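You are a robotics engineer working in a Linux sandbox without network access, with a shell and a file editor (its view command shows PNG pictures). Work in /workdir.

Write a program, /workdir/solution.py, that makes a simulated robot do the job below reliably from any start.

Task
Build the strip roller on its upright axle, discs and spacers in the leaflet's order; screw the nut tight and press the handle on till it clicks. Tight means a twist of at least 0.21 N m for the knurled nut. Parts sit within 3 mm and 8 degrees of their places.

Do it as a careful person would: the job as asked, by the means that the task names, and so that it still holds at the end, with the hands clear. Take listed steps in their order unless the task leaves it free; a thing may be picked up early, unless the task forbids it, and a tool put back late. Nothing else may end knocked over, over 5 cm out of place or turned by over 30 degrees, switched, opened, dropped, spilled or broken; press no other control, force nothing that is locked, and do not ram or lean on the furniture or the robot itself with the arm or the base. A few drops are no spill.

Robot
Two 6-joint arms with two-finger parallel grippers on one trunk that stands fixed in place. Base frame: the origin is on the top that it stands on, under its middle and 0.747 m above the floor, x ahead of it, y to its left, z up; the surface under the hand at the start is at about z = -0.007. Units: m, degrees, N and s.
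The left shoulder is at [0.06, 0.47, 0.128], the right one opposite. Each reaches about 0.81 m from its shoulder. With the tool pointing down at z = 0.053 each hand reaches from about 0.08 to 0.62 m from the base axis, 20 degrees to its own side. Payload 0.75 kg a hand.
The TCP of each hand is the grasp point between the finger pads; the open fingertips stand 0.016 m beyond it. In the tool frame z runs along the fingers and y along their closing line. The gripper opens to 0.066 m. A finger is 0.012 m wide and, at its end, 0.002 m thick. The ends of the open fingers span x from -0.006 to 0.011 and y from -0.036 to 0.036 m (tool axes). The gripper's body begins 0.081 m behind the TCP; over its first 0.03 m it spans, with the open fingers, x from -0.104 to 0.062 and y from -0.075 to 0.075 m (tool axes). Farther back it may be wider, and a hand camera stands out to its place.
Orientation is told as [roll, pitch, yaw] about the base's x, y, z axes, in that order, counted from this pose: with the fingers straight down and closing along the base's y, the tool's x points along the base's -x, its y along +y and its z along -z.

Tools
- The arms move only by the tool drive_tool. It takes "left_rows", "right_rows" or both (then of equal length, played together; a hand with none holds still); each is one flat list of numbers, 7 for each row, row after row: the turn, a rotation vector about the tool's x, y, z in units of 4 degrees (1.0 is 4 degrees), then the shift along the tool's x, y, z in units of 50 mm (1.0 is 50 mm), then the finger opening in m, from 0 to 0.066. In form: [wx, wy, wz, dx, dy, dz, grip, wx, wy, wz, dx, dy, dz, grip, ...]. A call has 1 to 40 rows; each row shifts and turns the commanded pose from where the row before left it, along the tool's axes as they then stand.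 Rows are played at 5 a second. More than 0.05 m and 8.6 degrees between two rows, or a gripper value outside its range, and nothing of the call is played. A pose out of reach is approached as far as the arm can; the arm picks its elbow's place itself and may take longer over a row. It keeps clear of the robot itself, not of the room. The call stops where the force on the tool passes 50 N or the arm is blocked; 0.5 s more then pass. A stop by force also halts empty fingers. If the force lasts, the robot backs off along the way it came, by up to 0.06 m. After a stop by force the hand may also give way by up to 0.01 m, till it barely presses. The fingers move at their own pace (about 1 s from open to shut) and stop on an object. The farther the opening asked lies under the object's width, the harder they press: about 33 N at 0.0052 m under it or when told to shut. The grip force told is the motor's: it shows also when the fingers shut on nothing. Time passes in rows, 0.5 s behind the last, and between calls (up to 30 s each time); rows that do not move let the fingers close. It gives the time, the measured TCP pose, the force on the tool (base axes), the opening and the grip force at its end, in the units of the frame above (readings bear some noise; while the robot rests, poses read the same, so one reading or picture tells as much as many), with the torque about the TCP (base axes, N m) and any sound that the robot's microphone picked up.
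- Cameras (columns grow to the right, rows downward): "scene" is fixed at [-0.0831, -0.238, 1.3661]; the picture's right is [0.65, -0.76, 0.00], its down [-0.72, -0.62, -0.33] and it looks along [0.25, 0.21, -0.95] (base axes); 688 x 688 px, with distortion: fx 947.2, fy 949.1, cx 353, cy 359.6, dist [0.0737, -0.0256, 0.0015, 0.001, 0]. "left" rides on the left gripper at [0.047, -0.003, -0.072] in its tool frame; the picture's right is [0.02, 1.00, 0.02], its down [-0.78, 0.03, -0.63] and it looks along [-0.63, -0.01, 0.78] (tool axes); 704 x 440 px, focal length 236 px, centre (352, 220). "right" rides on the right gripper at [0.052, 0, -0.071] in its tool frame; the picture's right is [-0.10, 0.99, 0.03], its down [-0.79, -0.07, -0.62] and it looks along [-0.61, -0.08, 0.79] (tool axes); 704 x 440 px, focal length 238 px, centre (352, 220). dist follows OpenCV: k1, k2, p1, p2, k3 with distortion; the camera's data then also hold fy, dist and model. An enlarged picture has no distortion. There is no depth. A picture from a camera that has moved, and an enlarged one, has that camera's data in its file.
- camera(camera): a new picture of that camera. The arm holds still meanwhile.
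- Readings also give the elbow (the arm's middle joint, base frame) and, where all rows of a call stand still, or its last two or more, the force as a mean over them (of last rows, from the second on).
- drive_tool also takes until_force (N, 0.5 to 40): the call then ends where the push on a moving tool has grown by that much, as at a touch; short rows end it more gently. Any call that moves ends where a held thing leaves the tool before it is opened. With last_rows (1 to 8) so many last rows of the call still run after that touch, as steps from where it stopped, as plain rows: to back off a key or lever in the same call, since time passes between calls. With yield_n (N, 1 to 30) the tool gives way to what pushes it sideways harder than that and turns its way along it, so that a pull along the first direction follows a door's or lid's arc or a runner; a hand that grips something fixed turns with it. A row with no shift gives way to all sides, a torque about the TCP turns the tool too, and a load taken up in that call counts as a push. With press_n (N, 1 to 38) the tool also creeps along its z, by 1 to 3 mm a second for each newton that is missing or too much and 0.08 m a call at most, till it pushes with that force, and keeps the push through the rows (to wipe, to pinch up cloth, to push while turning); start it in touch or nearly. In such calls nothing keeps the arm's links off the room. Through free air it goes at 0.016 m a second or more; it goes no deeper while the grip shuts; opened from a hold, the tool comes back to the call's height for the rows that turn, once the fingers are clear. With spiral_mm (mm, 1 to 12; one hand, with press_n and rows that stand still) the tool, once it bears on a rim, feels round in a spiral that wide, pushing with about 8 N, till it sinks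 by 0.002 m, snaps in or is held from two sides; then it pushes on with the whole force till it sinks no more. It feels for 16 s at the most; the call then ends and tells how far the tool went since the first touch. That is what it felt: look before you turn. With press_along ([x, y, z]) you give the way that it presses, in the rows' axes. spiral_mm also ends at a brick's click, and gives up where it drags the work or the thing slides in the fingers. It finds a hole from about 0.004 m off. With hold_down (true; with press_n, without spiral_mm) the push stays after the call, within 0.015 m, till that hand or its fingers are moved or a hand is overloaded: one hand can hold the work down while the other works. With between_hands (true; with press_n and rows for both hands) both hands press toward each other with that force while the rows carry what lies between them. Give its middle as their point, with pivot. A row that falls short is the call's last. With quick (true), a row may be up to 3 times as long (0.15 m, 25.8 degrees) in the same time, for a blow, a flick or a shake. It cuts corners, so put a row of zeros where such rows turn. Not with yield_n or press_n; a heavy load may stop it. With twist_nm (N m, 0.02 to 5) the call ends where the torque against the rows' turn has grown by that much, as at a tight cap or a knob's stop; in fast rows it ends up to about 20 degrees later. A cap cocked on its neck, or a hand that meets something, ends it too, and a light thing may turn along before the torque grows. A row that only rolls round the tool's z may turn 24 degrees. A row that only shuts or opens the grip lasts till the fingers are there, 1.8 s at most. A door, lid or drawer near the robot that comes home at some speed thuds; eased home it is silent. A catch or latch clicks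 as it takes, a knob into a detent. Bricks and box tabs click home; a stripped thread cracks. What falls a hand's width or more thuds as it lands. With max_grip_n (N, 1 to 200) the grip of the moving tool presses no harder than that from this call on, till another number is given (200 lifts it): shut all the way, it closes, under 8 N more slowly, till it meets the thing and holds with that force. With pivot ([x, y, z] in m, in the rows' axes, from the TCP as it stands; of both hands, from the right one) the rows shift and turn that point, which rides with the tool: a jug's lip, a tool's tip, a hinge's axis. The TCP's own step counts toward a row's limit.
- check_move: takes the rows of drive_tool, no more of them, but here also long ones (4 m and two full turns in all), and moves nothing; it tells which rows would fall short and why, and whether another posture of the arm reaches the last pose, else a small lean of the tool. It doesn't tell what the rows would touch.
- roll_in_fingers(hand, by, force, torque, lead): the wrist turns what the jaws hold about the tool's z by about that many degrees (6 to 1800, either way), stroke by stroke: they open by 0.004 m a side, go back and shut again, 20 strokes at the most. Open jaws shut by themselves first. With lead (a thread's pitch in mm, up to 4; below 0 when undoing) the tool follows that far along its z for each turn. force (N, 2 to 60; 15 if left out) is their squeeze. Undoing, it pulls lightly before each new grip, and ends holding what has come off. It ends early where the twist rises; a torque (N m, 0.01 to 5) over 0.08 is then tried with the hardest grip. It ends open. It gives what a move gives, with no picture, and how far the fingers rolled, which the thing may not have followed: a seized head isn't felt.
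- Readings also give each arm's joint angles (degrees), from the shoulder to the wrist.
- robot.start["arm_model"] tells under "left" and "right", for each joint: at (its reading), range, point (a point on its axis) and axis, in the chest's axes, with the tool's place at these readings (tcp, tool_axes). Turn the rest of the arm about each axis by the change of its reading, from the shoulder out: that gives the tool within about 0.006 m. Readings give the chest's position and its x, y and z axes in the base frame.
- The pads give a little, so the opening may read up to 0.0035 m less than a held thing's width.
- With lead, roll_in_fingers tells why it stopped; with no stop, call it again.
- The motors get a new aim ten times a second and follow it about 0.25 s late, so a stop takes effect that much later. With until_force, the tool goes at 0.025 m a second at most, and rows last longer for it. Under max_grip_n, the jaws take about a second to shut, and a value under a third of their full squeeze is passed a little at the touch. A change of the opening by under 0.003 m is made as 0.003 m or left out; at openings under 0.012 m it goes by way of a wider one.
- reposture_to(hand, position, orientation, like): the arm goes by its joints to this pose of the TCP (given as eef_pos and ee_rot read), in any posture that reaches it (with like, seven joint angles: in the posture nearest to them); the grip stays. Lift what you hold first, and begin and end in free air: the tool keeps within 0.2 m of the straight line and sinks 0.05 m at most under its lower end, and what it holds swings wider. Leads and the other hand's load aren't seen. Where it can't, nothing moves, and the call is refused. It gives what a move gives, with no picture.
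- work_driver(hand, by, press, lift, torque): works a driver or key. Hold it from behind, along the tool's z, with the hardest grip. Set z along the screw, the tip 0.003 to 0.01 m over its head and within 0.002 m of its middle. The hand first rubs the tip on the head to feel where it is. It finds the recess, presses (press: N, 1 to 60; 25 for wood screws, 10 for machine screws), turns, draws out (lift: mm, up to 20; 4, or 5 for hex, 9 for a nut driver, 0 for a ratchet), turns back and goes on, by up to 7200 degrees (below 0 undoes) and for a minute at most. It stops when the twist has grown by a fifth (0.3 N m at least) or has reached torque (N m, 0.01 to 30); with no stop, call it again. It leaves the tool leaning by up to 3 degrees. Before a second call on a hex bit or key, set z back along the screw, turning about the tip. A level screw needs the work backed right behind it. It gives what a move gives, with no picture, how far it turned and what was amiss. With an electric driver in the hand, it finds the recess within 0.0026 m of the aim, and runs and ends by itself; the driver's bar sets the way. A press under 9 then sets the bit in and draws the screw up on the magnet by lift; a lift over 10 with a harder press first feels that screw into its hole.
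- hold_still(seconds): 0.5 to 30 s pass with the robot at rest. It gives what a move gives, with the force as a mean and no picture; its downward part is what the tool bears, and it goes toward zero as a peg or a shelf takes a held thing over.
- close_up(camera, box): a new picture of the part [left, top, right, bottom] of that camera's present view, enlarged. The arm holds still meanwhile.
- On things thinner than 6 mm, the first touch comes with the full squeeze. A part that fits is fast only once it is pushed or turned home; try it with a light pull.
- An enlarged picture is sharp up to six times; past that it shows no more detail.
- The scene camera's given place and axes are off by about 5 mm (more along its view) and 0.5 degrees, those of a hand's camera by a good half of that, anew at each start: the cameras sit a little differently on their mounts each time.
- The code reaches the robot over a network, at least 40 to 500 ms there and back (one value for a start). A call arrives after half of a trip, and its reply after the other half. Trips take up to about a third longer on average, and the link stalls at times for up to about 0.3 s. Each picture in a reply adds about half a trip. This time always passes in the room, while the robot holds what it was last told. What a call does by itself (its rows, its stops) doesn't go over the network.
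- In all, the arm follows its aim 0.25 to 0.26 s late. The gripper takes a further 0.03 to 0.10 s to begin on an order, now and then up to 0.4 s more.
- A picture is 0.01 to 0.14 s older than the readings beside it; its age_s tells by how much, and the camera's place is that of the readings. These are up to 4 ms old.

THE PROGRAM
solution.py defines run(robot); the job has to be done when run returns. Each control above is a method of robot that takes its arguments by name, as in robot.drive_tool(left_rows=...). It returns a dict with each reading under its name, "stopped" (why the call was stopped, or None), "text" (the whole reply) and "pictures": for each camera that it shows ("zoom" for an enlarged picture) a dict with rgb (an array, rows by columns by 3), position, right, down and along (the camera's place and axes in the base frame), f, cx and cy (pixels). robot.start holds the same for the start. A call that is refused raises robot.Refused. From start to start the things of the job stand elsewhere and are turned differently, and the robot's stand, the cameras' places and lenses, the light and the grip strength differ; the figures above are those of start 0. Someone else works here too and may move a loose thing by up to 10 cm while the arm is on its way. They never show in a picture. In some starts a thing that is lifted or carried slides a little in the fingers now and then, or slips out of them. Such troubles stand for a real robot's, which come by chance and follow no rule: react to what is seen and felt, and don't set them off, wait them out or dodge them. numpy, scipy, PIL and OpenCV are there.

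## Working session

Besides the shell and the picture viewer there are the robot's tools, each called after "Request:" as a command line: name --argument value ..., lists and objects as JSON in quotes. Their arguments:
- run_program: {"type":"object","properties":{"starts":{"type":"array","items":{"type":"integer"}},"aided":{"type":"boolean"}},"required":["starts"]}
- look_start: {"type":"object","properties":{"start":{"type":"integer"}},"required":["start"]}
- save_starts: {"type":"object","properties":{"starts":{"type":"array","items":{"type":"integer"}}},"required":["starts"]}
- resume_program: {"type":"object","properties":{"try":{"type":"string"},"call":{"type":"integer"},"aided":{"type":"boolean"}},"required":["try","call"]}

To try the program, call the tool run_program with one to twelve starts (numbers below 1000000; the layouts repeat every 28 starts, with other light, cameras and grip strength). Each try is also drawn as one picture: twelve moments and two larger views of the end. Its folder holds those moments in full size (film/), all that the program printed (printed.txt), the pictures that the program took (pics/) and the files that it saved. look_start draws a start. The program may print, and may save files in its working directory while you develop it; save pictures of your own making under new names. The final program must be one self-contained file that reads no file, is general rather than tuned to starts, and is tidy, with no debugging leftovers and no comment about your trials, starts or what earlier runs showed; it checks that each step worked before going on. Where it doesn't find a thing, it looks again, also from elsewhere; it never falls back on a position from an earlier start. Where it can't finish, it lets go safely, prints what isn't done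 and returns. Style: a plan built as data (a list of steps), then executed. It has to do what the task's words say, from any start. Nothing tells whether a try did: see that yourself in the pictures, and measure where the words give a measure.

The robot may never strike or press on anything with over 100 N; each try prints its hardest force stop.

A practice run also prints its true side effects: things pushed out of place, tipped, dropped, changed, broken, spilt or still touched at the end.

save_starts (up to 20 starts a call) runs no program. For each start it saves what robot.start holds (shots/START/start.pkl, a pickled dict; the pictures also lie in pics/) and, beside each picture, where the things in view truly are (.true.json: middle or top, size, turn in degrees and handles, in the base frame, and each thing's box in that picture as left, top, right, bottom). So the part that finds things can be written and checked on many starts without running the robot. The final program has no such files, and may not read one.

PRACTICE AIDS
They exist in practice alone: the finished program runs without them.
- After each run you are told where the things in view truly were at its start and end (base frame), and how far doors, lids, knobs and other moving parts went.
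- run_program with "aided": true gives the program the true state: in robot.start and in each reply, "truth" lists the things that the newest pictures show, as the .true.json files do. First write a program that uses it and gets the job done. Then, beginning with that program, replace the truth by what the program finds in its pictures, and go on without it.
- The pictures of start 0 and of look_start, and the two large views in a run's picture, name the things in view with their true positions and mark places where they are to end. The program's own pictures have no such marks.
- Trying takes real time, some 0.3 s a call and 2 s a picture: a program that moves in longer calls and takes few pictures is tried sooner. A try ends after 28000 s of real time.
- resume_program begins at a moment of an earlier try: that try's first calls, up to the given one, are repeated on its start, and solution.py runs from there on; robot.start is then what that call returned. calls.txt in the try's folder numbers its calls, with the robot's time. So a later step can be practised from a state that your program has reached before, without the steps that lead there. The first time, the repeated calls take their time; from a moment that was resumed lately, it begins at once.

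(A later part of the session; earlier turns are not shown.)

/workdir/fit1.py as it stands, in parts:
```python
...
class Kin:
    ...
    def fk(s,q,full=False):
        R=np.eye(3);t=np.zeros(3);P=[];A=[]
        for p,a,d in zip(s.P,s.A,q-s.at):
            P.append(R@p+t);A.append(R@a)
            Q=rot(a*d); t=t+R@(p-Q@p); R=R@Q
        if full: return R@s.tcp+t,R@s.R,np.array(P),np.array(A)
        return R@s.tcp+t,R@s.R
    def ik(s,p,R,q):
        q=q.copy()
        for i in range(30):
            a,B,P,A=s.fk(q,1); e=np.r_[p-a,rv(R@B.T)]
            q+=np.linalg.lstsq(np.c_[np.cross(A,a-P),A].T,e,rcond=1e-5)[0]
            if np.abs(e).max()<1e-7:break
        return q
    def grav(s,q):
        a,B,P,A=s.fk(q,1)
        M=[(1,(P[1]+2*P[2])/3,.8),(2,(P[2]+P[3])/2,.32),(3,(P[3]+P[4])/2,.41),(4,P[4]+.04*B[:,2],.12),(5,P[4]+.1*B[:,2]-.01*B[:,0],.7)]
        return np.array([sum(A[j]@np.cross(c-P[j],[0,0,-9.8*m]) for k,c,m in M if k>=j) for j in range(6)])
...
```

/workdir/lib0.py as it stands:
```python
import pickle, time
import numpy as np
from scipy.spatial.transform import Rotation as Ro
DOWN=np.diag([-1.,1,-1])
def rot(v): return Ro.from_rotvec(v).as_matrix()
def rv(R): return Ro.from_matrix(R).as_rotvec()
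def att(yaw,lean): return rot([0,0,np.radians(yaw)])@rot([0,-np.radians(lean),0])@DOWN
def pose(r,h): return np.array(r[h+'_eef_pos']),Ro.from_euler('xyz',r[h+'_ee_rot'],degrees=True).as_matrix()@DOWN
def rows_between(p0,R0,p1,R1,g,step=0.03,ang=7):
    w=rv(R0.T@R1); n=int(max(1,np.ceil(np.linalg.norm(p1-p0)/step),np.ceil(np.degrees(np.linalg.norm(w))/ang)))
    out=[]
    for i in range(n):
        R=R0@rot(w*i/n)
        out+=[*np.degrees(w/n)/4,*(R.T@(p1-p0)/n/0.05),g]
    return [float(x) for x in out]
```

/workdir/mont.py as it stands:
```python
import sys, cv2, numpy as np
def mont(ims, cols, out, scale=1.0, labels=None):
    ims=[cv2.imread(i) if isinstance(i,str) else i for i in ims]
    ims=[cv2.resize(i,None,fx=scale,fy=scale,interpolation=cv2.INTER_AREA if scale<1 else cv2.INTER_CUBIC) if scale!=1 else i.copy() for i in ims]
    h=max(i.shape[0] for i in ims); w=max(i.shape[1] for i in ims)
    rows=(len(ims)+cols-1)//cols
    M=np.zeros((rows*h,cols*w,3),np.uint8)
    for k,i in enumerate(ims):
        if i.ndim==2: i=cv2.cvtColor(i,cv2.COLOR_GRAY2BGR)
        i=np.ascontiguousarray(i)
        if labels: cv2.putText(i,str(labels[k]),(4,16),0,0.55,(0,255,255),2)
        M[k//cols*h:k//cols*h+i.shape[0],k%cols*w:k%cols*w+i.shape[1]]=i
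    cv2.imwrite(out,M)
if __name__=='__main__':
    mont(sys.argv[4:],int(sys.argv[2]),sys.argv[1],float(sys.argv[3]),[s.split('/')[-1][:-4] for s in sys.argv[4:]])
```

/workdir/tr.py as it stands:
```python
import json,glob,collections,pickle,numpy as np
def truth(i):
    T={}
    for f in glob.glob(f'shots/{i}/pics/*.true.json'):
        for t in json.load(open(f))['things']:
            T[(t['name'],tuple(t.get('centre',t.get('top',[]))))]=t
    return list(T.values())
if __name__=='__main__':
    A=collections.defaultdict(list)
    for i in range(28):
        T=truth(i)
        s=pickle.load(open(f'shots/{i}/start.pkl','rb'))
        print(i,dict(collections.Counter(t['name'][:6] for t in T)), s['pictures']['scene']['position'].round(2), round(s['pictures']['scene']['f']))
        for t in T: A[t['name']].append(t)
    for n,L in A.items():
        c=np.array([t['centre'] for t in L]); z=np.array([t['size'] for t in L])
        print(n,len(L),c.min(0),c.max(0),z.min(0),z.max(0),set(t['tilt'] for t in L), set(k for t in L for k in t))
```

Request:
run_program --starts '[28]'

```text
start 28: the program ran to its end; ended at 135 s after 90 calls; force stops 0; side effects: none; picture: runs/007_start28/film.png
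truly, at the start (base frame, m): end collar middle [0.306, -0.065, -0.003], turned 25.0 degrees; fluted disc middle [0.249, 0.217, 0.014], turned 71.0 degrees; wide spacer middle [0.467, -0.253, 0.005], turned 122.0 degrees; fluted disc middle [0.263, 0.29, 0.014], turned -88.0 degrees; narrow spacer middle [0.446, 0.097, -0.001], turned 154.0 degrees; fluted disc middle [0.279, 0.368, 0.014], turned -89.0 degrees; narrow spacer middle [0.45, -0.025, -0.001], turned 50.0 degrees; fluted disc middle [0.327, 0.2, 0.014], turned 87.0 degrees; wide spacer middle [0.252, -0.228, 0.005], turned -4.0 degrees; fluted disc middle [0.34, 0.274, 0.014], turned 99.0 degrees; narrow spacer middle [0.216, 0.061, -0.001], turned -140.0 degrees; fluted disc middle [0.355, 0.35, 0.014], turned -86.0 degrees; narrow spacer middle [0.321, -0.25, -0.001], turned -95.0 degrees; fluted disc middle [0.404, 0.185, 0.014], turned 76.0 degrees; end collar middle [0.423, -0.194, -0.003], turned 82.0 degrees; knurled nut middle [0.128, -0.086, -0.002], turned 156.0 degrees
truly, at the end (base frame, m): end collar middle [0.306, -0.065, -0.003], turned 25.0 degrees; fluted disc middle [0.249, 0.217, 0.014], turned 71.0 degrees; wide spacer middle [0.467, -0.253, 0.005], turned 122.0 degrees; fluted disc middle [0.263, 0.29, 0.014], turned -88.0 degrees; narrow spacer middle [0.446, 0.097, -0.001], turned 154.0 degrees; fluted disc middle [0.279, 0.368, 0.014], turned -89.0 degrees; narrow spacer middle [0.45, -0.025, -0.001], turned 50.0 degrees; fluted disc middle [0.327, 0.2, 0.014], turned 87.0 degrees; wide spacer middle [0.252, -0.228, 0.005], turned -4.0 degrees; fluted disc middle [0.34, 0.274, 0.014], turned 99.0 degrees; narrow spacer middle [0.216, 0.061, -0.001], turned -140.0 degrees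; fluted disc middle [0.355, 0.35, 0.014], turned -86.0 degrees; narrow spacer middle [0.321, -0.25, -0.001], turned -95.0 degrees; fluted disc middle [0.404, 0.185, 0.014], turned 76.0 degrees; end collar middle [0.423, -0.194, -0.003], turned 82.0 degrees; knurled nut middle [0.128, -0.086, -0.002], turned 156.0 degrees
```

```bash
cd /workdir && python3 -c "
import pickle,numpy as np,glob
from fit1 import *
st,log=pickle.load(open(glob.glob('runs/*_start28/log.pkl')[-1],'rb'))
K=Kin(st['arm_model']['left'])
for i,(tag,qc,q,r) in enumerate(log):
    if i>26 and tag in('s-','s+') and i%3: continue
    a,B,P,A=K.fk(q,1); Jm=np.c_[np.cross(A,a-P),A]
    print(tag.ljust(5),np.degrees(q-qc),(Jm@np.r_[r['left_contact_force'],r['left_wrist_torque']]).round(1), K.grav(q) if tag=='rep' else '')
"
```

```text
rep   [ 0.34  1.21  0.08 -0.04  0.02  0.33] [ 0.3  0.1 -2.4  0.3 -1.6  0.1] [ 0.    4.44  3.78  0.    0.05 -0.  ]
hold  [ 0.28  1.16  0.15 -0.04 -0.01  0.28] [-0.1  0.1 -2.7  0.1 -1.7  0.1] 
big+  [-0.16  0.08  1.26 -0.26 -0.37  0.08] [-0.1  0.6  2.8 -0.3  1.4 -0.1] 
s-    [ 0.04  0.46  0.83 -0.03  0.18  0.29] [ 0.2  0.3  2.2 -0.   1.2 -0. ] 
s-    [0.2  0.64 0.65 0.15 0.19 0.45] [0.4 0.7 1.3 0.3 0.5 0.1] 
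s-    [0.01 0.79 0.54 0.33 0.35 0.26] [0.2 0.4 1.7 0.2 0.7 0.1] 
s-    [ 0.18  0.98  0.31 -0.01  0.04  0.47] [ 0.4 -0.  -1.4  0.4 -0.8  0.1] 
s-    [0.1  1.2  0.11 0.17 0.22 0.39] [ 0.4  0.1 -1.3  0.4 -0.8  0.1] 
s-    [-0.09  1.38 -0.08  0.35  0.34  0.1 ] [ 0.1  0.4 -1.6  0.2 -1.2  0.1] 
s-    [ 0.13  1.39  0.03 -0.07  0.05  0.36] [ 0.  -0.1 -2.8  0.1 -1.8  0. ] 
s-    [ 0.17  1.42  0.15  0.11 -0.    0.3 ] [ 0.  -0.  -2.7  0.1 -1.7  0.1] 
s-    [ 0.15  1.06  0.4   0.17 -0.27  0.27] [ 0.3 -0.4 -2.9  0.3 -1.6  0.1] 
s-    [ 0.06  1.2   0.28  0.06 -0.28  0.16] [-0.2  0.1 -2.4 -0.  -1.6  0. ] 
hold  [ 0.08  1.19  0.31 -0.04 -0.29  0.18] [ 0.1 -0.  -2.4  0.1 -1.5  0. ] 
s+    [-0.11  1.04  0.45 -0.24 -0.39 -0.01] [ 0.   0.3 -0.8 -0.1 -0.8  0. ] 
s+    [-0.22  0.85  0.64 -0.43 -0.59 -0.03] [-0.3 -0.1 -2.1 -0.3 -1.4 -0.1] 
s+    [-0.21  0.61  0.92 -0.4  -0.33  0.  ] [-0.2  0.1  0.7 -0.2  0.3 -0.1] 
s+    [-0.39  0.45  1.03 -0.2  -0.51 -0.15] [-0.2  0.3  0.4 -0.3  0.2 -0.1] 
s+    [-0.32  0.54  0.91 -0.27 -0.18 -0.17] [ 0.1  0.7  2.8 -0.1  1.3 -0. ] 
s+    [-0.13  0.33  1.09 -0.44 -0.26  0.02] [-0.3  0.7  2.7 -0.3  1.2 -0.1] 
s+    [-0.18  0.37  1.16 -0.02 -0.32  0.02] [-0.   0.5  2.9 -0.2  1.5 -0. ] 
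s+    [-0.23  0.31  1.26 -0.2  -0.47 -0.03] [-0.4  0.9  2.8 -0.4  1.4 -0.1] 
s+    [-0.12  0.5   1.05 -0.26 -0.25  0.1 ] [ 0.1  0.6  2.9 -0.1  1.5  0. ] 
s+    [-0.16  0.39  1.1  -0.34 -0.2  -0.12] [-0.2  0.7  2.5 -0.2  1.2 -0. ] 
big-  [ 0.2   1.05  0.36  0.29 -0.09  0.27] [ 0.2 -0.5 -2.7  0.2 -1.5  0.1] 
hold  [ 0.2   1.05  0.4   0.29 -0.13  0.27] [ 0.3 -0.3 -2.9  0.2 -1.6  0.1] 
big+  [-0.43  0.04  1.13 -0.07 -0.09 -0.26] [-0.2  0.7  2.7 -0.3  1.3 -0.1] 
hold  [-0.42  0.05  1.09 -0.07 -0.07 -0.25] [-0.   0.6  2.6 -0.2  1.3 -0.1] 
rep   [-0.08  0.44  0.92  0.06  0.55 -0.19] [-0.4  0.7  3.2  0.   2.2  0. ] [ 0.    5.45  4.12  0.05  0.4  -0.  ]
hold  [-0.04  0.43  0.97 -0.    0.21 -0.12] [ 0.1  0.7  2.2  0.   1.4 -0. ] 
big+  [-0.37  0.1   1.16  0.08  0.14 -0.65] [-0.4  1.   3.4 -0.3  2.  -0.1] 
s-    [ 0.1   0.75  0.5   0.31  0.51 -0.12] [ 0.7 -0.1  0.9  0.3  0.8 -0. ] 
s-    [ 0.13  1.39  0.09  0.17  0.2  -0.1 ] [ 0.2 -0.7 -3.4  0.2 -2.1  0.1] 
s-    [ 0.24  1.53 -0.1   0.18  0.54 -0.06] [ 0.8  0.1 -2.9  0.3 -2.1  0.1] 
hold  [0.13 1.36 0.28 0.04 0.17 0.02] [ 0.6 -0.2 -3.   0.2 -2.1  0.1] 
s+    [-0.05  1.18  0.49 -0.14  0.14 -0.17] [ 0.4  0.8  0.1  0.1 -0.3 -0. ] 
s+    [-0.27  0.62  1.02 -0.23 -0.   -0.02] [-0.4  1.4  2.4 -0.3  1.1 -0.1] 
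s+    [-0.26  0.3   0.98 -0.2   0.25 -0.07] [-0.2  0.8  3.2 -0.2  1.9 -0.1] 
s+    [-0.08  0.41  0.93 -0.31  0.11  0.04] [-0.7  1.3  3.6 -0.3  2.  -0.1] 
big-  [0.22 1.53 0.03 0.13 0.37 0.18] [ 0.2 -0.1 -2.9  0.1 -2.   0.1] 
hold  [0.2  1.47 0.2  0.18 0.14 0.08] [ 0.9 -0.3 -3.1  0.4 -2.   0.2] 
big+  [-0.03  0.16  1.36 -0.32  0.02  0.1 ] [-0.3  0.8  3.3 -0.2  2.  -0.1] 
hold  [-0.02  0.18  1.34 -0.32  0.03  0.11] [-0.3  1.3  3.6 -0.2  2.  -0.2] 
rep   [ 0.29  1.35 -0.25 -0.11  0.56 -0.01] [ 0.1 -0.  -2.6 -0.1 -1.3 -0. ] [ 0.    4.16  3.37  0.06  0.34 -0.  ]
hold  [ 0.29  1.29 -0.12 -0.19  0.4   0.06] [ 0.1  0.2 -2.6 -0.1 -1.4 -0. ] 
big+  [-0.01  0.2   0.94 -0.49 -0.13  0.5 ] [-0.1  0.6  2.6  0.   1.2 -0. ] 
s-    [0.29 0.74 0.38 0.03 0.3  0.16] [ 0.4  0.3 -1.   0.2 -0.6  0.1] 
s-    [ 0.4   1.24  0.02 -0.09  0.37  0.45] [ 0.3  0.  -2.6  0.1 -1.4  0.1] 
s-    [ 0.28  1.25  0.1   0.28  0.09 -0.07] [ 0.6  1.  -1.2  0.1 -1.   0. ] 
hold  [ 0.31  1.33 -0.14  0.29  0.4   0.04] [ 0.4 -0.1 -2.5  0.1 -1.3  0.1] 
s+    [-0.22  0.72  0.52 -0.09 -0.17 -0.04] [-0.5  0.6 -0.6 -0.1 -0.6  0. ] 
s+    [-0.34  0.19  1.05 -0.24 -0.13 -0.11] [-0.5  0.5  2.3 -0.1  1.1 -0.1] 
s+    [ 0.    0.17  1.06 -0.33  0.01  0.3 ] [-0.3  0.6  2.5 -0.   1.3 -0. ] 
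big-  [ 0.34  1.05  0.08 -0.21  0.37  0.54] [ 0.3  0.  -2.4  0.2 -1.3  0.2] 
hold  [ 0.38  1.05  0.07 -0.36  0.39  0.62] [ 0.1 -0.2 -2.8  0.1 -1.4  0.1] 
big+  [-0.45 -0.04  1.22 -0.12 -0.11 -0.48] [-0.4  0.3  2.7 -0.1  1.4 -0.1] 
hold  [-0.4  -0.03  1.24 -0.15 -0.13 -0.41] [-0.2  0.5  2.8 -0.1  1.3 -0.1] 
```

```bash
cd /workdir && python3 -c "
from mont import *
import glob
f=sorted(glob.glob('runs/007_start28/pics/*zoom.png'))
g=lambda i:(255*(cv2.imread(i)/255.)**0.55).astype(np.uint8)
mont([g(i) for i in f],2,'v/a.png',1)"
```

```text
(no output)
```

View /workdir/v/a.png

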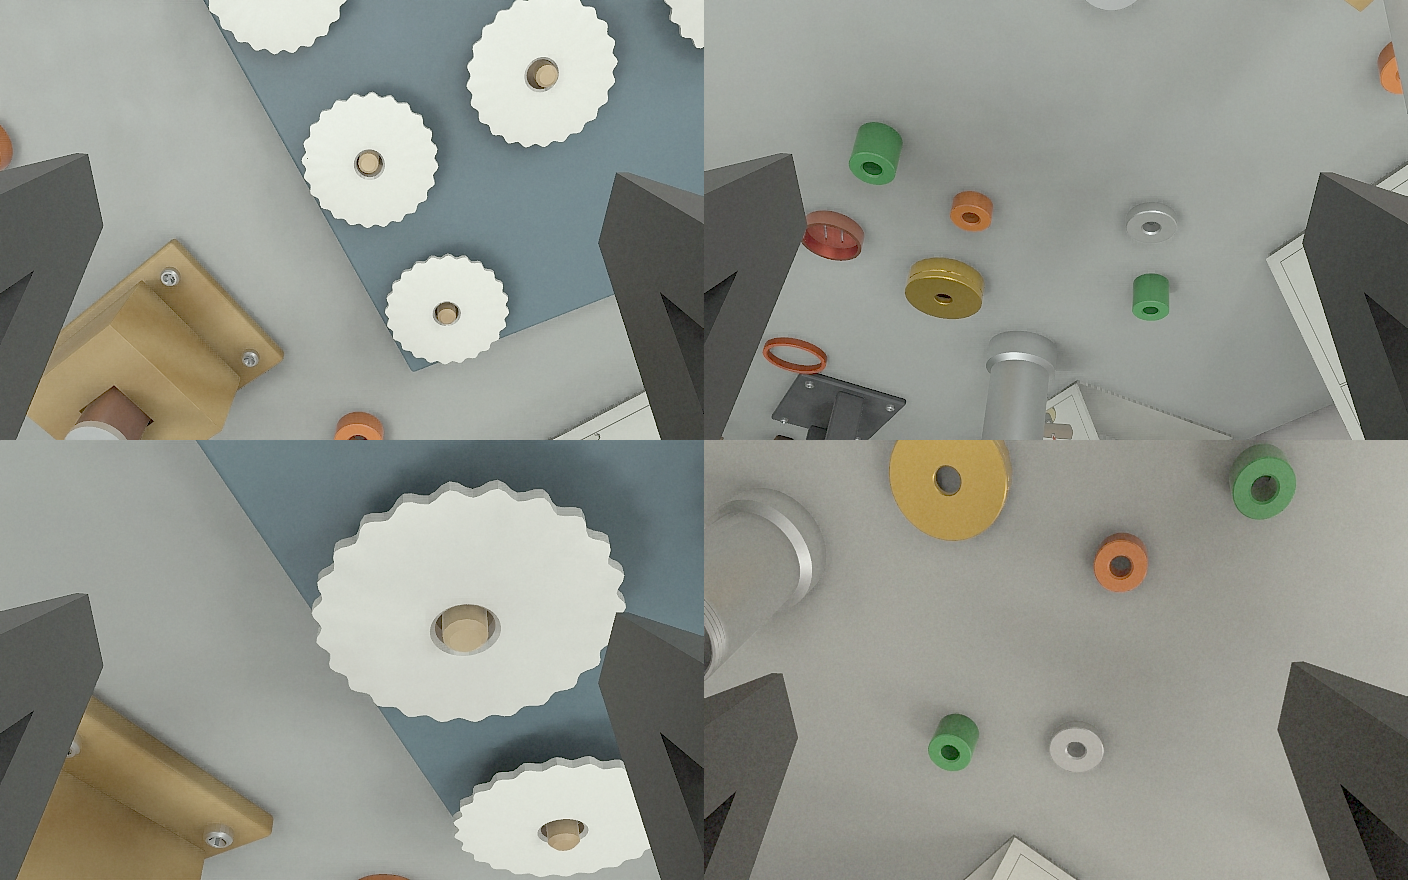

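```bash
cd /workdir && df -h . | tail -1 && cp lib0.py solution.py && sed -n '/^J=/,/^if __name__/p' fit1.py | grep -v '^if __name' >> solution.py && cat >> solution.py <<'E'
def run(robot):
    r=robot.start; log=[]
    H=('left','right'); S={'left':1,'right':-1}
    K={h:Kin(r['arm_model'][h]) for h in H}
    Q={h:K[h].ik(pose(r,h)[0]+[0,0,.006],DOWN,K[h].at) for h in H}
    def go(h,az,rad,z,yaw,lean,side=0):
        s=S[h]; a=np.radians(-s*az)
        p=np.array([0.06+rad*np.cos(a),s*0.47+rad*np.sin(a),z])
        R=rot([0,0,a])@rot([s*np.radians(side),0,0])@rot([0,-np.radians(lean),0])@rot([0,0,np.radians(s*yaw)])@DOWN
        q=K[h].ik(p,R,Q[h]); n=int(np.abs(q-Q[h]).sum()/0.1)+1
        rows=[]
        for i in range(n): rows+=rows_between(*K[h].fk(Q[h]+(q-Q[h])*i/n),*K[h].fk(Q[h]+(q-Q[h])*(i+1)/n),0.066,0.049,8.5)
        rows+=[0,0,0,0,0,0,0.066]
        Q[h]=q
        for i in range(0,len(rows),280): r=robot.drive_tool(**{h+'_rows':rows[i:i+280]})
        return r
    def shot(c,box,r):
        x=robot.close_up(camera=c,box=box)['pictures']['zoom'] if box else robot.camera(camera=c)['pictures'][c]
        import cv2
        x['rgb']=cv2.imencode('.png',x['rgb'])[1]; log.append((c,box,x,r))
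    for h in H: r=go(h,0,0.25,0.32,0,0)
    shot('scene',None,r)
    for i in range(3):
        for j in range(3): shot('scene',[i*214,j*214,i*214+260,j*214+260],r)
    for h in H:
        for k,P in enumerate([(5,0.28,0.30,-10,-15,0),(25,0.33,0.30,-50,-5,-25),(45,0.36,0.30,0,-10,0),(75,0.36,0.30,10,-20,0),(75,0.33,0.31,70,0,25),(50,0.25,0.30,0,20,0)]):
            r=go(h,*P)
            for box in (None,[176,0,528,220]): shot(h,box,r)
            if k==3: shot(h,[232,90,472,240],r)
        r=go(h,0,0.25,0.32,0,0)
    st={k:v for k,v in robot.start.items()}
    pickle.dump((st,log),open('log.pkl','wb'))
E
```

```text
/dev/vda        252G  1.7G   80G   2% /
```

Request:
run_program --starts '[28,29,30,32,33,36,40,41,45,55]' --aided true

```text
start 28: the program ran to its end; ended at 139 s after 61 calls; force stops 0; side effects: none; picture: runs/008_start28/film.png
truly, at the start (base frame, m): end collar middle [0.306, -0.065, -0.003], turned 25.0 degrees; fluted disc middle [0.249, 0.217, 0.014], turned 71.0 degrees; wide spacer middle [0.467, -0.253, 0.005], turned 122.0 degrees; fluted disc middle [0.263, 0.29, 0.014], turned -88.0 degrees; narrow spacer middle [0.446, 0.097, -0.001], turned 154.0 degrees; fluted disc middle [0.279, 0.368, 0.014], turned -89.0 degrees; narrow spacer middle [0.45, -0.025, -0.001], turned 50.0 degrees; fluted disc middle [0.327, 0.2, 0.014], turned 87.0 degrees; wide spacer middle [0.252, -0.228, 0.005], turned -4.0 degrees; fluted disc middle [0.34, 0.274, 0.014], turned 99.0 degrees; narrow spacer middle [0.216, 0.061, -0.001], turned -140.0 degrees; fluted disc middle [0.355, 0.35, 0.014], turned -86.0 degrees; narrow spacer middle [0.321, -0.25, -0.001], turned -95.0 degrees; fluted disc middle [0.404, 0.185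, 0.014], turned 76.0 degrees; end collar middle [0.423, -0.194, -0.003], turned 82.0 degrees; knurled nut middle [0.128, -0.086, -0.002], turned 156.0 degrees
truly, at the end (base frame, m): end collar middle [0.306, -0.065, -0.003], turned 25.0 degrees; fluted disc middle [0.249, 0.217, 0.014], turned 71.0 degrees; wide spacer middle [0.467, -0.253, 0.005], turned 122.0 degrees; fluted disc middle [0.263, 0.29, 0.014], turned -88.0 degrees; narrow spacer middle [0.446, 0.097, -0.001], turned 154.0 degrees; fluted disc middle [0.279, 0.368, 0.014], turned -89.0 degrees; narrow spacer middle [0.45, -0.025, -0.001], turned 50.0 degrees; fluted disc middle [0.327, 0.2, 0.014], turned 87.0 degrees; wide spacer middle [0.252, -0.228, 0.005], turned -4.0 degrees; fluted disc middle [0.34, 0.274, 0.014], turned 99.0 degrees; narrow spacer middle [0.216, 0.061, -0.001], turned -140.0 degrees; fluted disc middle [0.355, 0.35, 0.014], turned -86.0 degrees; narrow spacer middle [0.321, -0.25, -0.001], turned -95.0 degrees; fluted disc middle [0.404, 0.185, 0.014], turned 76.0 degrees; end collar middle [0.423, -0.194, -0.003], turned 82.0 degrees; knurled nut middle [0.128, -0.086, -0.002], turned 156.0 degrees

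start 29: the program ran to its end; ended at 100 s after 52 calls; force stops 0; side effects: none; picture: runs/008_start29/film.png
truly, at the start (base frame, m): end collar middle [0.183, 0.09, -0.001], turned -63.0 degrees; fluted disc middle [0.308, 0.198, 0.016], turned -67.0 degrees; wide spacer middle [0.36, -0.068, 0.007], turned -22.0 degrees; fluted disc middle [0.307, 0.272, 0.016], turned -96.0 degrees; narrow spacer middle [0.301, -0.069, 0.001], turned 180.0 degrees; fluted disc middle [0.304, 0.348, 0.016], turned 87.0 degrees; narrow spacer middle [0.152, -0.129, 0.001], turned 163.0 degrees; fluted disc middle [0.385, 0.2, 0.016], turned 82.0 degrees; wide spacer middle [0.363, -0.014, 0.007], turned 31.0 degrees; fluted disc middle [0.382, 0.275, 0.016], turned 57.0 degrees; narrow spacer middle [0.399, -0.146, 0.001], turned -140.0 degrees; fluted disc middle [0.381, 0.348, 0.016], turned 95.0 degrees; narrow spacer middle [0.202, 0.23, 0.001], turned 24.0 degrees; fluted disc middle [0.463, 0.203, 0.016], turned 109.0 degrees; end collar middle [0.501, -0.276, -0.001], turned -58.0 degrees; knurled nut middle [0.46, 0.107, 0.001], turned -142.0 degrees
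truly, at the end (base frame, m): end collar middle [0.183, 0.09, -0.001], turned -63.0 degrees; fluted disc middle [0.308, 0.198, 0.016], turned -67.0 degrees; wide spacer middle [0.36, -0.068, 0.007], turned -22.0 degrees; fluted disc middle [0.307, 0.272, 0.016], turned -96.0 degrees; narrow spacer middle [0.301, -0.069, 0.001], turned 180.0 degrees; fluted disc middle [0.304, 0.348, 0.016], turned 87.0 degrees; narrow spacer middle [0.152, -0.129, 0.001], turned 163.0 degrees; fluted disc middle [0.385, 0.2, 0.016], turned 82.0 degrees; wide spacer middle [0.363, -0.014, 0.007], turned 31.0 degrees; fluted disc middle [0.382, 0.275, 0.016], turned 57.0 degrees; narrow spacer middle [0.399, -0.146, 0.001], turned -140.0 degrees; fluted disc middle [0.381, 0.348, 0.016], turned 95.0 degrees; narrow spacer middle [0.202, 0.23, 0.001], turned 24.0 degrees; fluted disc middle [0.463, 0.203, 0.016], turned 109.0 degrees; end collar middle [0.501, -0.276, -0.001], turned -58.0 degrees; knurled nut middle [0.46, 0.107, 0.001], turned -142.0 degrees

start 30: the program ran to its end; ended at 105 s after 52 calls; force stops 0; side effects: none; picture: runs/008_start30/film.png
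truly, at the start (base frame, m): end collar middle [0.327, 0.125, 0.004], turned -78.0 degrees; fluted disc middle [0.34, 0.299, 0.019], turned 68.0 degrees; wide spacer middle [0.385, 0.076, 0.011], turned 49.0 degrees; fluted disc middle [0.339, 0.369, 0.019], turned 95.0 degrees; narrow spacer middle [0.474, 0.081, 0.005], turned -80.0 degrees; fluted disc middle [0.34, 0.441, 0.019], turned 59.0 degrees; narrow spacer middle [0.359, -0.029, 0.005], turned -150.0 degrees; fluted disc middle [0.415, 0.3, 0.019], turned -90.0 degrees; wide spacer middle [0.479, 0.195, 0.011], turned 81.0 degrees; fluted disc middle [0.414, 0.37, 0.019], turned -95.0 degrees; narrow spacer middle [0.415, -0.026, 0.005], turned -147.0 degrees; fluted disc middle [0.411, 0.441, 0.019], turned 95.0 degrees; narrow spacer middle [0.173, 0.087, 0.005], turned 161.0 degrees; fluted disc middle [0.489, 0.3, 0.019], turned -90.0 degrees; end collar middle [0.186, 0.285, 0.004], turned -2.0 degrees; knurled nut middle [0.347, -0.122, 0.005], turned -46.0 degrees
truly, at the end (base frame, m): end collar middle [0.327, 0.125, 0.004], turned -78.0 degrees; fluted disc middle [0.34, 0.299, 0.019], turned 68.0 degrees; wide spacer middle [0.385, 0.076, 0.011], turned 49.0 degrees; fluted disc middle [0.339, 0.369, 0.019], turned 95.0 degrees; narrow spacer middle [0.474, 0.081, 0.005], turned -80.0 degrees; fluted disc middle [0.34, 0.441, 0.019], turned 59.0 degrees; narrow spacer middle [0.359, -0.029, 0.005], turned -150.0 degrees; fluted disc middle [0.415, 0.3, 0.019], turned -90.0 degrees; wide spacer middle [0.479, 0.195, 0.011], turned 81.0 degrees; fluted disc middle [0.414, 0.37, 0.019], turned -95.0 degrees; narrow spacer middle [0.415, -0.026, 0.005], turned -147.0 degrees; fluted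 disc middle [0.411, 0.441, 0.019], turned 95.0 degrees; narrow spacer middle [0.173, 0.087, 0.005], turned 161.0 degrees; fluted disc middle [0.489, 0.3, 0.019], turned -90.0 degrees; end collar middle [0.186, 0.285, 0.004], turned -2.0 degrees; knurled nut middle [0.347, -0.122, 0.005], turned -46.0 degrees

start 32: the program ran to its end; ended at 115 s after 56 calls; force stops 0; side effects: sp barrel is still touched; picture: runs/008_start32/film.png
truly, at the start (base frame, m): end collar middle [0.455, 0.16, -0.002], turned -134.0 degrees; fluted disc middle [0.214, 0.237, 0.013], turned -91.0 degrees; wide spacer middle [0.402, 0.032, 0.005], turned -156.0 degrees; fluted disc middle [0.216, 0.309, 0.013], turned -114.0 degrees; narrow spacer middle [0.353, -0.016, -0.001], turned -168.0 degrees; fluted disc middle [0.219, 0.379, 0.013], turned -87.0 degrees; narrow spacer middle [0.291, 0.137, -0.001], turned 50.0 degrees; fluted disc middle [0.288, 0.236, 0.013], turned 75.0 degrees; wide spacer middle [0.261, -0.06, 0.005], turned -78.0 degrees; fluted disc middle [0.292, 0.307, 0.013], turned 95.0 degrees; fluted disc middle [0.293, 0.378, 0.013], turned 95.0 degrees; narrow spacer middle [0.383, -0.1, -0.001], turned -124.0 degrees; fluted disc middle [0.362, 0.234, 0.013], turned 108.0 degrees; end collar middle [0.442, -0.219, -0.002], turned -85.0 degrees; knurled nut middle [0.502, -0.139, -0.001], turned -61.0 degrees; roller handle middle [0.229, 0.118, 0.005], turned -132.0 degrees
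truly, at the end (base frame, m): end collar middle [0.455, 0.16, -0.002], turned -134.0 degrees; fluted disc middle [0.214, 0.237, 0.013], turned -91.0 degrees; wide spacer middle [0.402, 0.032, 0.005], turned -156.0 degrees; fluted disc middle [0.216, 0.309, 0.013], turned -114.0 degrees; narrow spacer middle [0.353, -0.016, -0.001], turned -168.0 degrees; fluted disc middle [0.219, 0.379, 0.013], turned -87.0 degrees; narrow spacer middle [0.291, 0.137, -0.001], turned 50.0 degrees; fluted disc middle [0.288, 0.236, 0.013], turned 75.0 degrees; wide spacer middle [0.261, -0.06, 0.005], turned -78.0 degrees; fluted disc middle [0.292, 0.307, 0.013], turned 95.0 degrees; narrow spacer middle [0.127, -0.174, -0.001], turned 145.0 degrees; fluted disc middle [0.293, 0.378, 0.013], turned 95.0 degrees; narrow spacer middle [0.383, -0.1, -0.001], turned -124.0 degrees; fluted disc middle [0.362, 0.234, 0.013], turned 108.0 degrees; end collar middle [0.442, -0.219, -0.002], turned -85.0 degrees; knurled nut middle [0.502, -0.139, -0.001], turned -61.0 degrees

start 33: the program ran to its end; ended at 93 s after 52 calls; force stops 0; side effects: none; picture: runs/008_start33/film.png
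truly, at the start (base frame, m): end collar middle [0.354, -0.325, -0.002], turned -87.0 degrees; fluted disc middle [0.253, 0.133, 0.014], turned 120.0 degrees; wide spacer middle [0.404, -0.112, 0.006], turned 77.0 degrees; fluted disc middle [0.239, 0.207, 0.014], turned -93.0 degrees; narrow spacer middle [0.059, -0.201, 0.0], turned 132.0 degrees; fluted disc middle [0.222, 0.279, 0.014], turned 108.0 degrees; narrow spacer middle [0.178, -0.018, 0.0], turned 143.0 degrees; fluted disc middle [0.329, 0.148, 0.014], turned 104.0 degrees; wide spacer middle [0.449, -0.108, 0.006], turned -119.0 degrees; fluted disc middle [0.313, 0.223, 0.014], turned -62.0 degrees; narrow spacer middle [0.429, -0.02, 0.0], turned -150.0 degrees; fluted disc middle [0.299, 0.294, 0.014], turned -49.0 degrees; narrow spacer middle [0.527, -0.246, 0.0], turned -9.0 degrees; fluted disc middle [0.405, 0.166, 0.014], turned -79.0 degrees; end collar middle [0.48, -0.013, -0.002], turned 34.0 degrees; knurled nut middle [0.262, -0.186, -0.001], turned -140.0 degrees
truly, at the end (base frame, m): end collar middle [0.354, -0.325, -0.002], turned -87.0 degrees; fluted disc middle [0.253, 0.133, 0.014], turned 120.0 degrees; wide spacer middle [0.404, -0.112, 0.006], turned 77.0 degrees; fluted disc middle [0.239, 0.207, 0.014], turned -93.0 degrees; narrow spacer middle [0.059, -0.201, 0.0], turned 132.0 degrees; fluted disc middle [0.222, 0.279, 0.014], turned 108.0 degrees; narrow spacer middle [0.178, -0.018, 0.0], turned 143.0 degrees; fluted disc middle [0.329, 0.148, 0.014], turned 104.0 degrees; wide spacer middle [0.449, -0.108, 0.006], turned -119.0 degrees; fluted disc middle [0.313, 0.223, 0.014], turned -62.0 degrees; narrow spacer middle [0.429, -0.02, 0.0], turned -150.0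 degrees; fluted disc middle [0.299, 0.294, 0.014], turned -49.0 degrees; narrow spacer middle [0.527, -0.246, 0.0], turned -9.0 degrees; fluted disc middle [0.405, 0.166, 0.014], turned -79.0 degrees; end collar middle [0.48, -0.013, -0.002], turned 34.0 degrees; knurled nut middle [0.262, -0.186, -0.001], turned -140.0 degrees

start 36: the program ran to its end; ended at 110 s after 52 calls; force stops 0; side effects: none; picture: runs/008_start36/film.png
truly, at the start (base frame, m): end collar middle [0.286, -0.043, -0.001], turned 124.0 degrees; fluted disc middle [0.267, 0.12, 0.016], turned -103.0 degrees; wide spacer middle [0.129, -0.194, 0.007], turned 64.0 degrees; fluted disc middle [0.261, 0.196, 0.016], turned -89.0 degrees; narrow spacer middle [0.37, -0.133, 0.001], turned -25.0 degrees; fluted disc middle [0.258, 0.273, 0.016], turned -99.0 degrees; narrow spacer middle [0.483, -0.157, 0.001], turned 177.0 degrees; fluted disc middle [0.347, 0.123, 0.016], turned 107.0 degrees; wide spacer middle [0.438, -0.138, 0.007], turned -115.0 degrees; fluted disc middle [0.343, 0.2, 0.016], turned 105.0 degrees; narrow spacer middle [0.317, -0.084, 0.001], turned -45.0 degrees; fluted disc middle [0.338, 0.279, 0.016], turned 100.0 degrees; narrow spacer middle [0.219, 0.05, 0.001], turned 108.0 degrees; fluted disc middle [0.428, 0.131, 0.016], turned 110.0 degrees; end collar middle [0.442, -0.024, -0.001], turned -7.0 degrees; knurled nut middle [0.451, 0.032, 0.0], turned -117.0 degrees
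truly, at the end (base frame, m): end collar middle [0.286, -0.043, -0.001], turned 124.0 degrees; fluted disc middle [0.267, 0.12, 0.016], turned -103.0 degrees; wide spacer middle [0.129, -0.194, 0.007], turned 64.0 degrees; fluted disc middle [0.261, 0.196, 0.016], turned -89.0 degrees; narrow spacer middle [0.37, -0.133, 0.001], turned -25.0 degrees; fluted disc middle [0.258, 0.273, 0.016], turned -99.0 degrees; narrow spacer middle [0.483, -0.157, 0.001], turned 177.0 degrees; fluted disc middle [0.347, 0.123, 0.016], turned 107.0 degrees; wide spacer middle [0.438, -0.138, 0.007], turned -115.0 degrees; fluted disc middle [0.343, 0.2, 0.016], turned 105.0 degrees; narrow spacer middle [0.317, -0.084, 0.001], turned -45.0 degrees; fluted disc middle [0.338, 0.279, 0.016], turned 100.0 degrees; narrow spacer middle [0.219, 0.05, 0.001], turned 108.0 degrees; fluted disc middle [0.428, 0.131, 0.016], turned 110.0 degrees; end collar middle [0.442, -0.024, -0.001], turned -7.0 degrees; knurled nut middle [0.451, 0.032, 0.0], turned -117.0 degrees

start 40: the program ran to its end; ended at 90 s after 52 calls; force stops 0; side effects: none; picture: runs/008_start40/film.png
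truly, at the start (base frame, m): end collar middle [0.438, 0.15, 0.004], turned 118.0 degrees; fluted disc middle [0.299, 0.389, 0.021], turned 76.0 degrees; wide spacer middle [0.281, 0.247, 0.012], turned 145.0 degrees; fluted disc middle [0.31, 0.468, 0.021], turned -75.0 degrees; narrow spacer middle [0.167, 0.233, 0.006], turned -122.0 degrees; fluted disc middle [0.324, 0.542, 0.021], turned -112.0 degrees; narrow spacer middle [0.227, 0.161, 0.006], turned -11.0 degrees; fluted disc middle [0.377, 0.378, 0.021], turned 88.0 degrees; wide spacer middle [0.382, 0.102, 0.012], turned -15.0 degrees; fluted disc middle [0.391, 0.453, 0.021], turned 79.0 degrees; narrow spacer middle [0.335, 0.328, 0.006], turned 6.0 degrees; fluted disc middle [0.404, 0.53, 0.021], turned -107.0 degrees; narrow spacer middle [0.315, 0.031, 0.006], turned 136.0 degrees; fluted disc middle [0.456, 0.362, 0.021], turned 78.0 degrees; end collar middle [0.248, -0.104, 0.004], turned -96.0 degrees; knurled nut middle [0.399, -0.171, 0.006], turned 158.0 degrees
truly, at the end (base frame, m): end collar middle [0.438, 0.15, 0.004], turned 118.0 degrees; fluted disc middle [0.299, 0.389, 0.021], turned 76.0 degrees; wide spacer middle [0.281, 0.247, 0.012], turned 145.0 degrees; fluted disc middle [0.31, 0.468, 0.021], turned -75.0 degrees; narrow spacer middle [0.167, 0.233, 0.006], turned -122.0 degrees; fluted disc middle [0.324, 0.542, 0.021], turned -112.0 degrees; narrow spacer middle [0.227, 0.161, 0.006], turned -11.0 degrees; fluted disc middle [0.377, 0.378, 0.021], turned 88.0 degrees; wide spacer middle [0.382, 0.102, 0.012], turned -15.0 degrees; fluted disc middle [0.391, 0.453, 0.021], turned 79.0 degrees; narrow spacer middle [0.335, 0.328, 0.006], turned 6.0 degrees;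 fluted disc middle [0.404, 0.53, 0.021], turned -107.0 degrees; narrow spacer middle [0.315, 0.031, 0.006], turned 136.0 degrees; fluted disc middle [0.456, 0.362, 0.021], turned 78.0 degrees; end collar middle [0.248, -0.104, 0.004], turned -96.0 degrees; knurled nut middle [0.399, -0.171, 0.006], turned 158.0 degrees

start 41: the program ran to its end; ended at 102 s after 52 calls; force stops 0; side effects: none; picture: runs/008_start41/film.png
truly, at the start (base frame, m): end collar middle [0.223, 0.267, 0.002], turned 150.0 degrees; fluted disc middle [0.317, 0.328, 0.018], turned -84.0 degrees; wide spacer middle [0.236, 0.108, 0.01], turned -144.0 degrees; fluted disc middle [0.319, 0.402, 0.018], turned -118.0 degrees; narrow spacer middle [0.467, -0.065, 0.004], turned -9.0 degrees; fluted disc middle [0.32, 0.48, 0.018], turned 114.0 degrees; narrow spacer middle [0.275, -0.015, 0.004], turned 139.0 degrees; fluted disc middle [0.394, 0.326, 0.018], turned -96.0 degrees; wide spacer middle [0.389, 0.13, 0.01], turned 51.0 degrees; fluted disc middle [0.396, 0.401, 0.018], turned 94.0 degrees; narrow spacer middle [0.078, 0.05, 0.004], turned -57.0 degrees; fluted disc middle [0.399, 0.477, 0.018], turned 99.0 degrees; narrow spacer middle [0.368, 0.041, 0.004], turned 134.0 degrees; fluted disc middle [0.473, 0.324, 0.018], turned 78.0 degrees; end collar middle [0.161, 0.368, 0.002], turned 160.0 degrees; knurled nut middle [0.267, 0.169, 0.003], turned 43.0 degrees
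truly, at the end (base frame, m): end collar middle [0.223, 0.267, 0.002], turned 150.0 degrees; fluted disc middle [0.317, 0.328, 0.018], turned -84.0 degrees; wide spacer middle [0.236, 0.108, 0.01], turned -144.0 degrees; fluted disc middle [0.319, 0.402, 0.018], turned -118.0 degrees; narrow spacer middle [0.467, -0.065, 0.004], turned -9.0 degrees; fluted disc middle [0.32, 0.48, 0.018], turned 114.0 degrees; narrow spacer middle [0.275, -0.015, 0.004], turned 139.0 degrees; fluted disc middle [0.394, 0.326, 0.018], turned -96.0 degrees; wide spacer middle [0.389, 0.13, 0.01], turned 51.0 degrees; fluted disc middle [0.396, 0.401, 0.018], turned 94.0 degrees; narrow spacer middle [0.078, 0.05, 0.004], turned -57.0 degrees; fluted disc middle [0.399, 0.477, 0.018], turned 99.0 degrees; narrow spacer middle [0.368, 0.041, 0.004], turned 134.0 degrees; fluted disc middle [0.473, 0.324, 0.018], turned 78.0 degrees; end collar middle [0.161, 0.368, 0.002], turned 160.0 degrees; knurled nut middle [0.267, 0.169, 0.003], turned 43.0 degrees

start 45: the program ran to its end; ended at 79 s after 52 calls; force stops 0; side effects: none; picture: runs/008_start45/film.png
truly, at the start (base frame, m): end collar middle [0.248, -0.174, 0.001], turned -130.0 degrees; fluted disc middle [0.204, 0.288, 0.017], turned 71.0 degrees; wide spacer middle [0.403, -0.017, 0.009], turned -107.0 degrees; fluted disc middle [0.213, 0.366, 0.017], turned -97.0 degrees; narrow spacer middle [0.399, 0.065, 0.003], turned -127.0 degrees; fluted disc middle [0.222, 0.44, 0.017], turned -85.0 degrees; narrow spacer middle [0.235, 0.147, 0.003], turned -64.0 degrees; fluted disc middle [0.284, 0.279, 0.017], turned -103.0 degrees; wide spacer middle [0.245, -0.045, 0.009], turned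 49.0 degrees; fluted disc middle [0.291, 0.356, 0.017], turned 83.0 degrees; narrow spacer middle [0.495, 0.345, 0.003], turned -24.0 degrees; fluted disc middle [0.302, 0.431, 0.017], turned 89.0 degrees; narrow spacer middle [0.062, -0.087, 0.003], turned 79.0 degrees; fluted disc middle [0.362, 0.271, 0.017], turned 82.0 degrees; end collar middle [0.136, 0.001, 0.001], turned -108.0 degrees; knurled nut middle [0.208, 0.087, 0.002], turned -171.0 degrees
truly, at the end (base frame, m): end collar middle [0.248, -0.174, 0.001], turned -130.0 degrees; fluted disc middle [0.204, 0.288, 0.017], turned 71.0 degrees; wide spacer middle [0.403, -0.017, 0.009], turned -107.0 degrees; fluted disc middle [0.213, 0.366, 0.017], turned -97.0 degrees; narrow spacer middle [0.399, 0.065, 0.003], turned -127.0 degrees; fluted disc middle [0.222, 0.44, 0.017], turned -85.0 degrees; narrow spacer middle [0.235, 0.147, 0.003], turned -64.0 degrees; fluted disc middle [0.284, 0.279, 0.017], turned -103.0 degrees; wide spacer middle [0.245, -0.045, 0.009], turned 49.0 degrees; fluted disc middle [0.291, 0.356, 0.017], turned 83.0 degrees; narrow spacer middle [0.495, 0.345, 0.003], turned -24.0 degrees; fluted disc middle [0.302, 0.431, 0.017], turned 89.0 degrees; narrow spacer middle [0.062, -0.087, 0.003], turned 79.0 degrees; fluted disc middle [0.362, 0.271, 0.017], turned 82.0 degrees; end collar middle [0.136, 0.001, 0.001], turned -108.0 degrees; knurled nut middle [0.208, 0.087, 0.002], turned -171.0 degrees

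start 55: the program ran to its end; ended at 161 s after 61 calls; force stops 0; side effects: none; picture: runs/008_start55/film.png
truly, at the start (base frame, m): end collar middle [0.469, 0.077, -0.003], turned 172.0 degrees; fluted disc middle [0.238, 0.144, 0.014], turned -70.0 degrees; wide spacer middle [0.119, -0.014, 0.006], turned -70.0 degrees; fluted disc middle [0.242, 0.221, 0.014], turned 72.0 degrees; narrow spacer middle [0.27, -0.091, -0.001], turned 53.0 degrees; fluted disc middle [0.249, 0.297, 0.014], turned -102.0 degrees; narrow spacer middle [0.249, -0.199, -0.001], turned -77.0 degrees; fluted disc middle [0.321, 0.139, 0.014], turned -76.0 degrees; wide spacer middle [0.124, -0.285, 0.006], turned 157.0 degrees; fluted disc middle [0.325, 0.215, 0.014], turned 85.0 degrees; narrow spacer middle [0.208, -0.131, -0.001], turned -57.0 degrees; fluted disc middle [0.329, 0.293, 0.014], turned -87.0 degrees; narrow spacer middle [0.392, -0.299, -0.001], turned -177.0 degrees; fluted disc middle [0.4, 0.136, 0.014], turned 103.0 degrees; end collar middle [0.35, 0.061, -0.003], turned -115.0 degrees; knurled nut middle [0.38, -0.228, -0.001], turned 137.0 degrees
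truly, at the end (base frame, m): end collar middle [0.469, 0.077, -0.003], turned 172.0 degrees; fluted disc middle [0.238, 0.144, 0.014], turned -70.0 degrees; wide spacer middle [0.119, -0.014, 0.006], turned -70.0 degrees; fluted disc middle [0.242, 0.221, 0.014], turned 72.0 degrees; narrow spacer middle [0.27, -0.091, -0.001], turned 53.0 degrees; fluted disc middle [0.249, 0.297, 0.014], turned -102.0 degrees; narrow spacer middle [0.249, -0.199, -0.001], turned -77.0 degrees; fluted disc middle [0.321, 0.139, 0.014], turned -76.0 degrees; wide spacer middle [0.124, -0.285, 0.006], turned 157.0 degrees; fluted disc middle [0.325, 0.215, 0.014], turned 85.0 degrees; narrow spacer middle [0.208, -0.131, -0.001], turned -57.0 degrees; fluted disc middle [0.329, 0.293, 0.014], turned -87.0 degrees; narrow spacer middle [0.392, -0.299, -0.001], turned -177.0 degrees; fluted disc middle [0.4, 0.136, 0.014], turned 103.0 degrees; end collar middle [0.35, 0.061, -0.003], turned -115.0 degrees; knurled nut middle [0.38, -0.228, -0.001], turned 137.0 degrees
```

```bash
cd /workdir; python3 -c "
import pickle
for s in (32,28):
  st,log=pickle.load(open(f'runs/008_start{s}/log.pkl','rb'))
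  print(st['left_joint angles'],st['right_joint angles'])
  for c,box,x,r in log:
    if box is None and c!='left': print(c,r['left_joint angles'],r['right_joint angles'],r['right_eef_pos'],r['stopped'])
"
```

```text
[37.4, -4.2, 0.0, 82.2, 0.1, 103.2, 37.3] [62.4, 33.9, 0.0, 32.2, 0.1, 115.3, 61.9]
scene [0.2, -17.2, 0.0, 91.3, 0.0, 107.1, 0.1] [49.6, -4.7, 0.0, 87.7, -0.1, 98.1, 49.0] [0.273, -0.2195, 0.2685] None
right [-1.9, -17.9, 0.0, 93.2, 0.9, 105.4, -1.3] [43.9, 8.9, 0.0, 75.9, 9.8, 107.5, 30.5] [0.2977, -0.196, 0.2497] None
right [-1.9, -17.9, 0.0, 93.2, 0.9, 105.4, -1.3] [45.8, 18.1, 0.0, 65.1, 24.9, 93.4, -27.7] [0.3183, -0.0834, 0.2487] None
right [-1.9, -17.9, 0.0, 93.2, 0.9, 105.4, -1.3] [55.5, 45.8, 0.0, 15.9, 13.7, 116.8, 1.1] [0.3217, -0.0147, 0.2415] None
right [-1.9, -17.9, 0.0, 93.2, 0.9, 105.4, -1.3] [56.8, 46.6, 0.0, 14.1, 13.4, 118.1, 1.4] [0.3122, -0.0109, 0.2424] None
right [-1.9, -17.9, 0.0, 93.2, 0.9, 105.4, -1.3] [65.6, 11.4, 0.0, 78.1, -13.4, 68.4, 73.6] [0.3029, -0.0389, 0.2327] None
right [-1.9, -17.9, 0.0, 93.2, 0.9, 105.4, -1.3] [36.0, -2.5, 0.0, 115.1, 38.7, 38.9, -29.5] [0.361, -0.1539, 0.1654] None
[50.4, 9.5, 0.0, 69.4, 0.1, 102.4, 50.1] [60.8, 18.7, 0.0, 56.2, 0.2, 106.4, 60.2]
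scene [-0.1, -16.8, 0.0, 90.3, -0.2, 107.6, -0.5] [127.8, -38.8, 0.0, 112.7, 0.1, 107.3, 127.8] [-0.0274, -0.3576, 0.2828] None
right [-2.7, -17.1, 0.0, 92.6, 1.1, 105.5, -1.8] [92.9, -40.1, 0.0, 118.1, 15.0, 102.8, 81.2] [0.0024, -0.3311, 0.2653] None
right [-2.7, -17.1, 0.0, 92.6, 1.1, 105.5, -1.8] [86.2, -32.5, 0.0, 116.9, 16.4, 78.2, 9.2] [0.0211, -0.2204, 0.2596] None
right [-2.7, -17.1, 0.0, 92.6, 1.1, 105.5, -1.8] [98.0, 8.7, 0.0, 73.8, 8.5, 104.7, 54.5] [-0.021, -0.1014, 0.2585] None
right [-2.7, -17.1, 0.0, 92.6, 1.1, 105.5, -1.8] [98.8, 11.5, 0.0, 69.9, 8.6, 107.3, 54.7] [-0.027, -0.0948, 0.2594] None
right [-2.7, -17.1, 0.0, 92.6, 1.1, 105.5, -1.8] [113.9, 8.2, 0.0, 75.2, -16.2, 105.4, 114.3] [-0.0397, -0.1112, 0.2613] None
right [-2.7, -17.1, 0.0, 92.6, 1.1, 105.5, -1.8] [117.0, -36.9, 0.0, 125.0, -18.9, 77.3, 78.3] [0.0178, -0.2478, 0.2309] None
```

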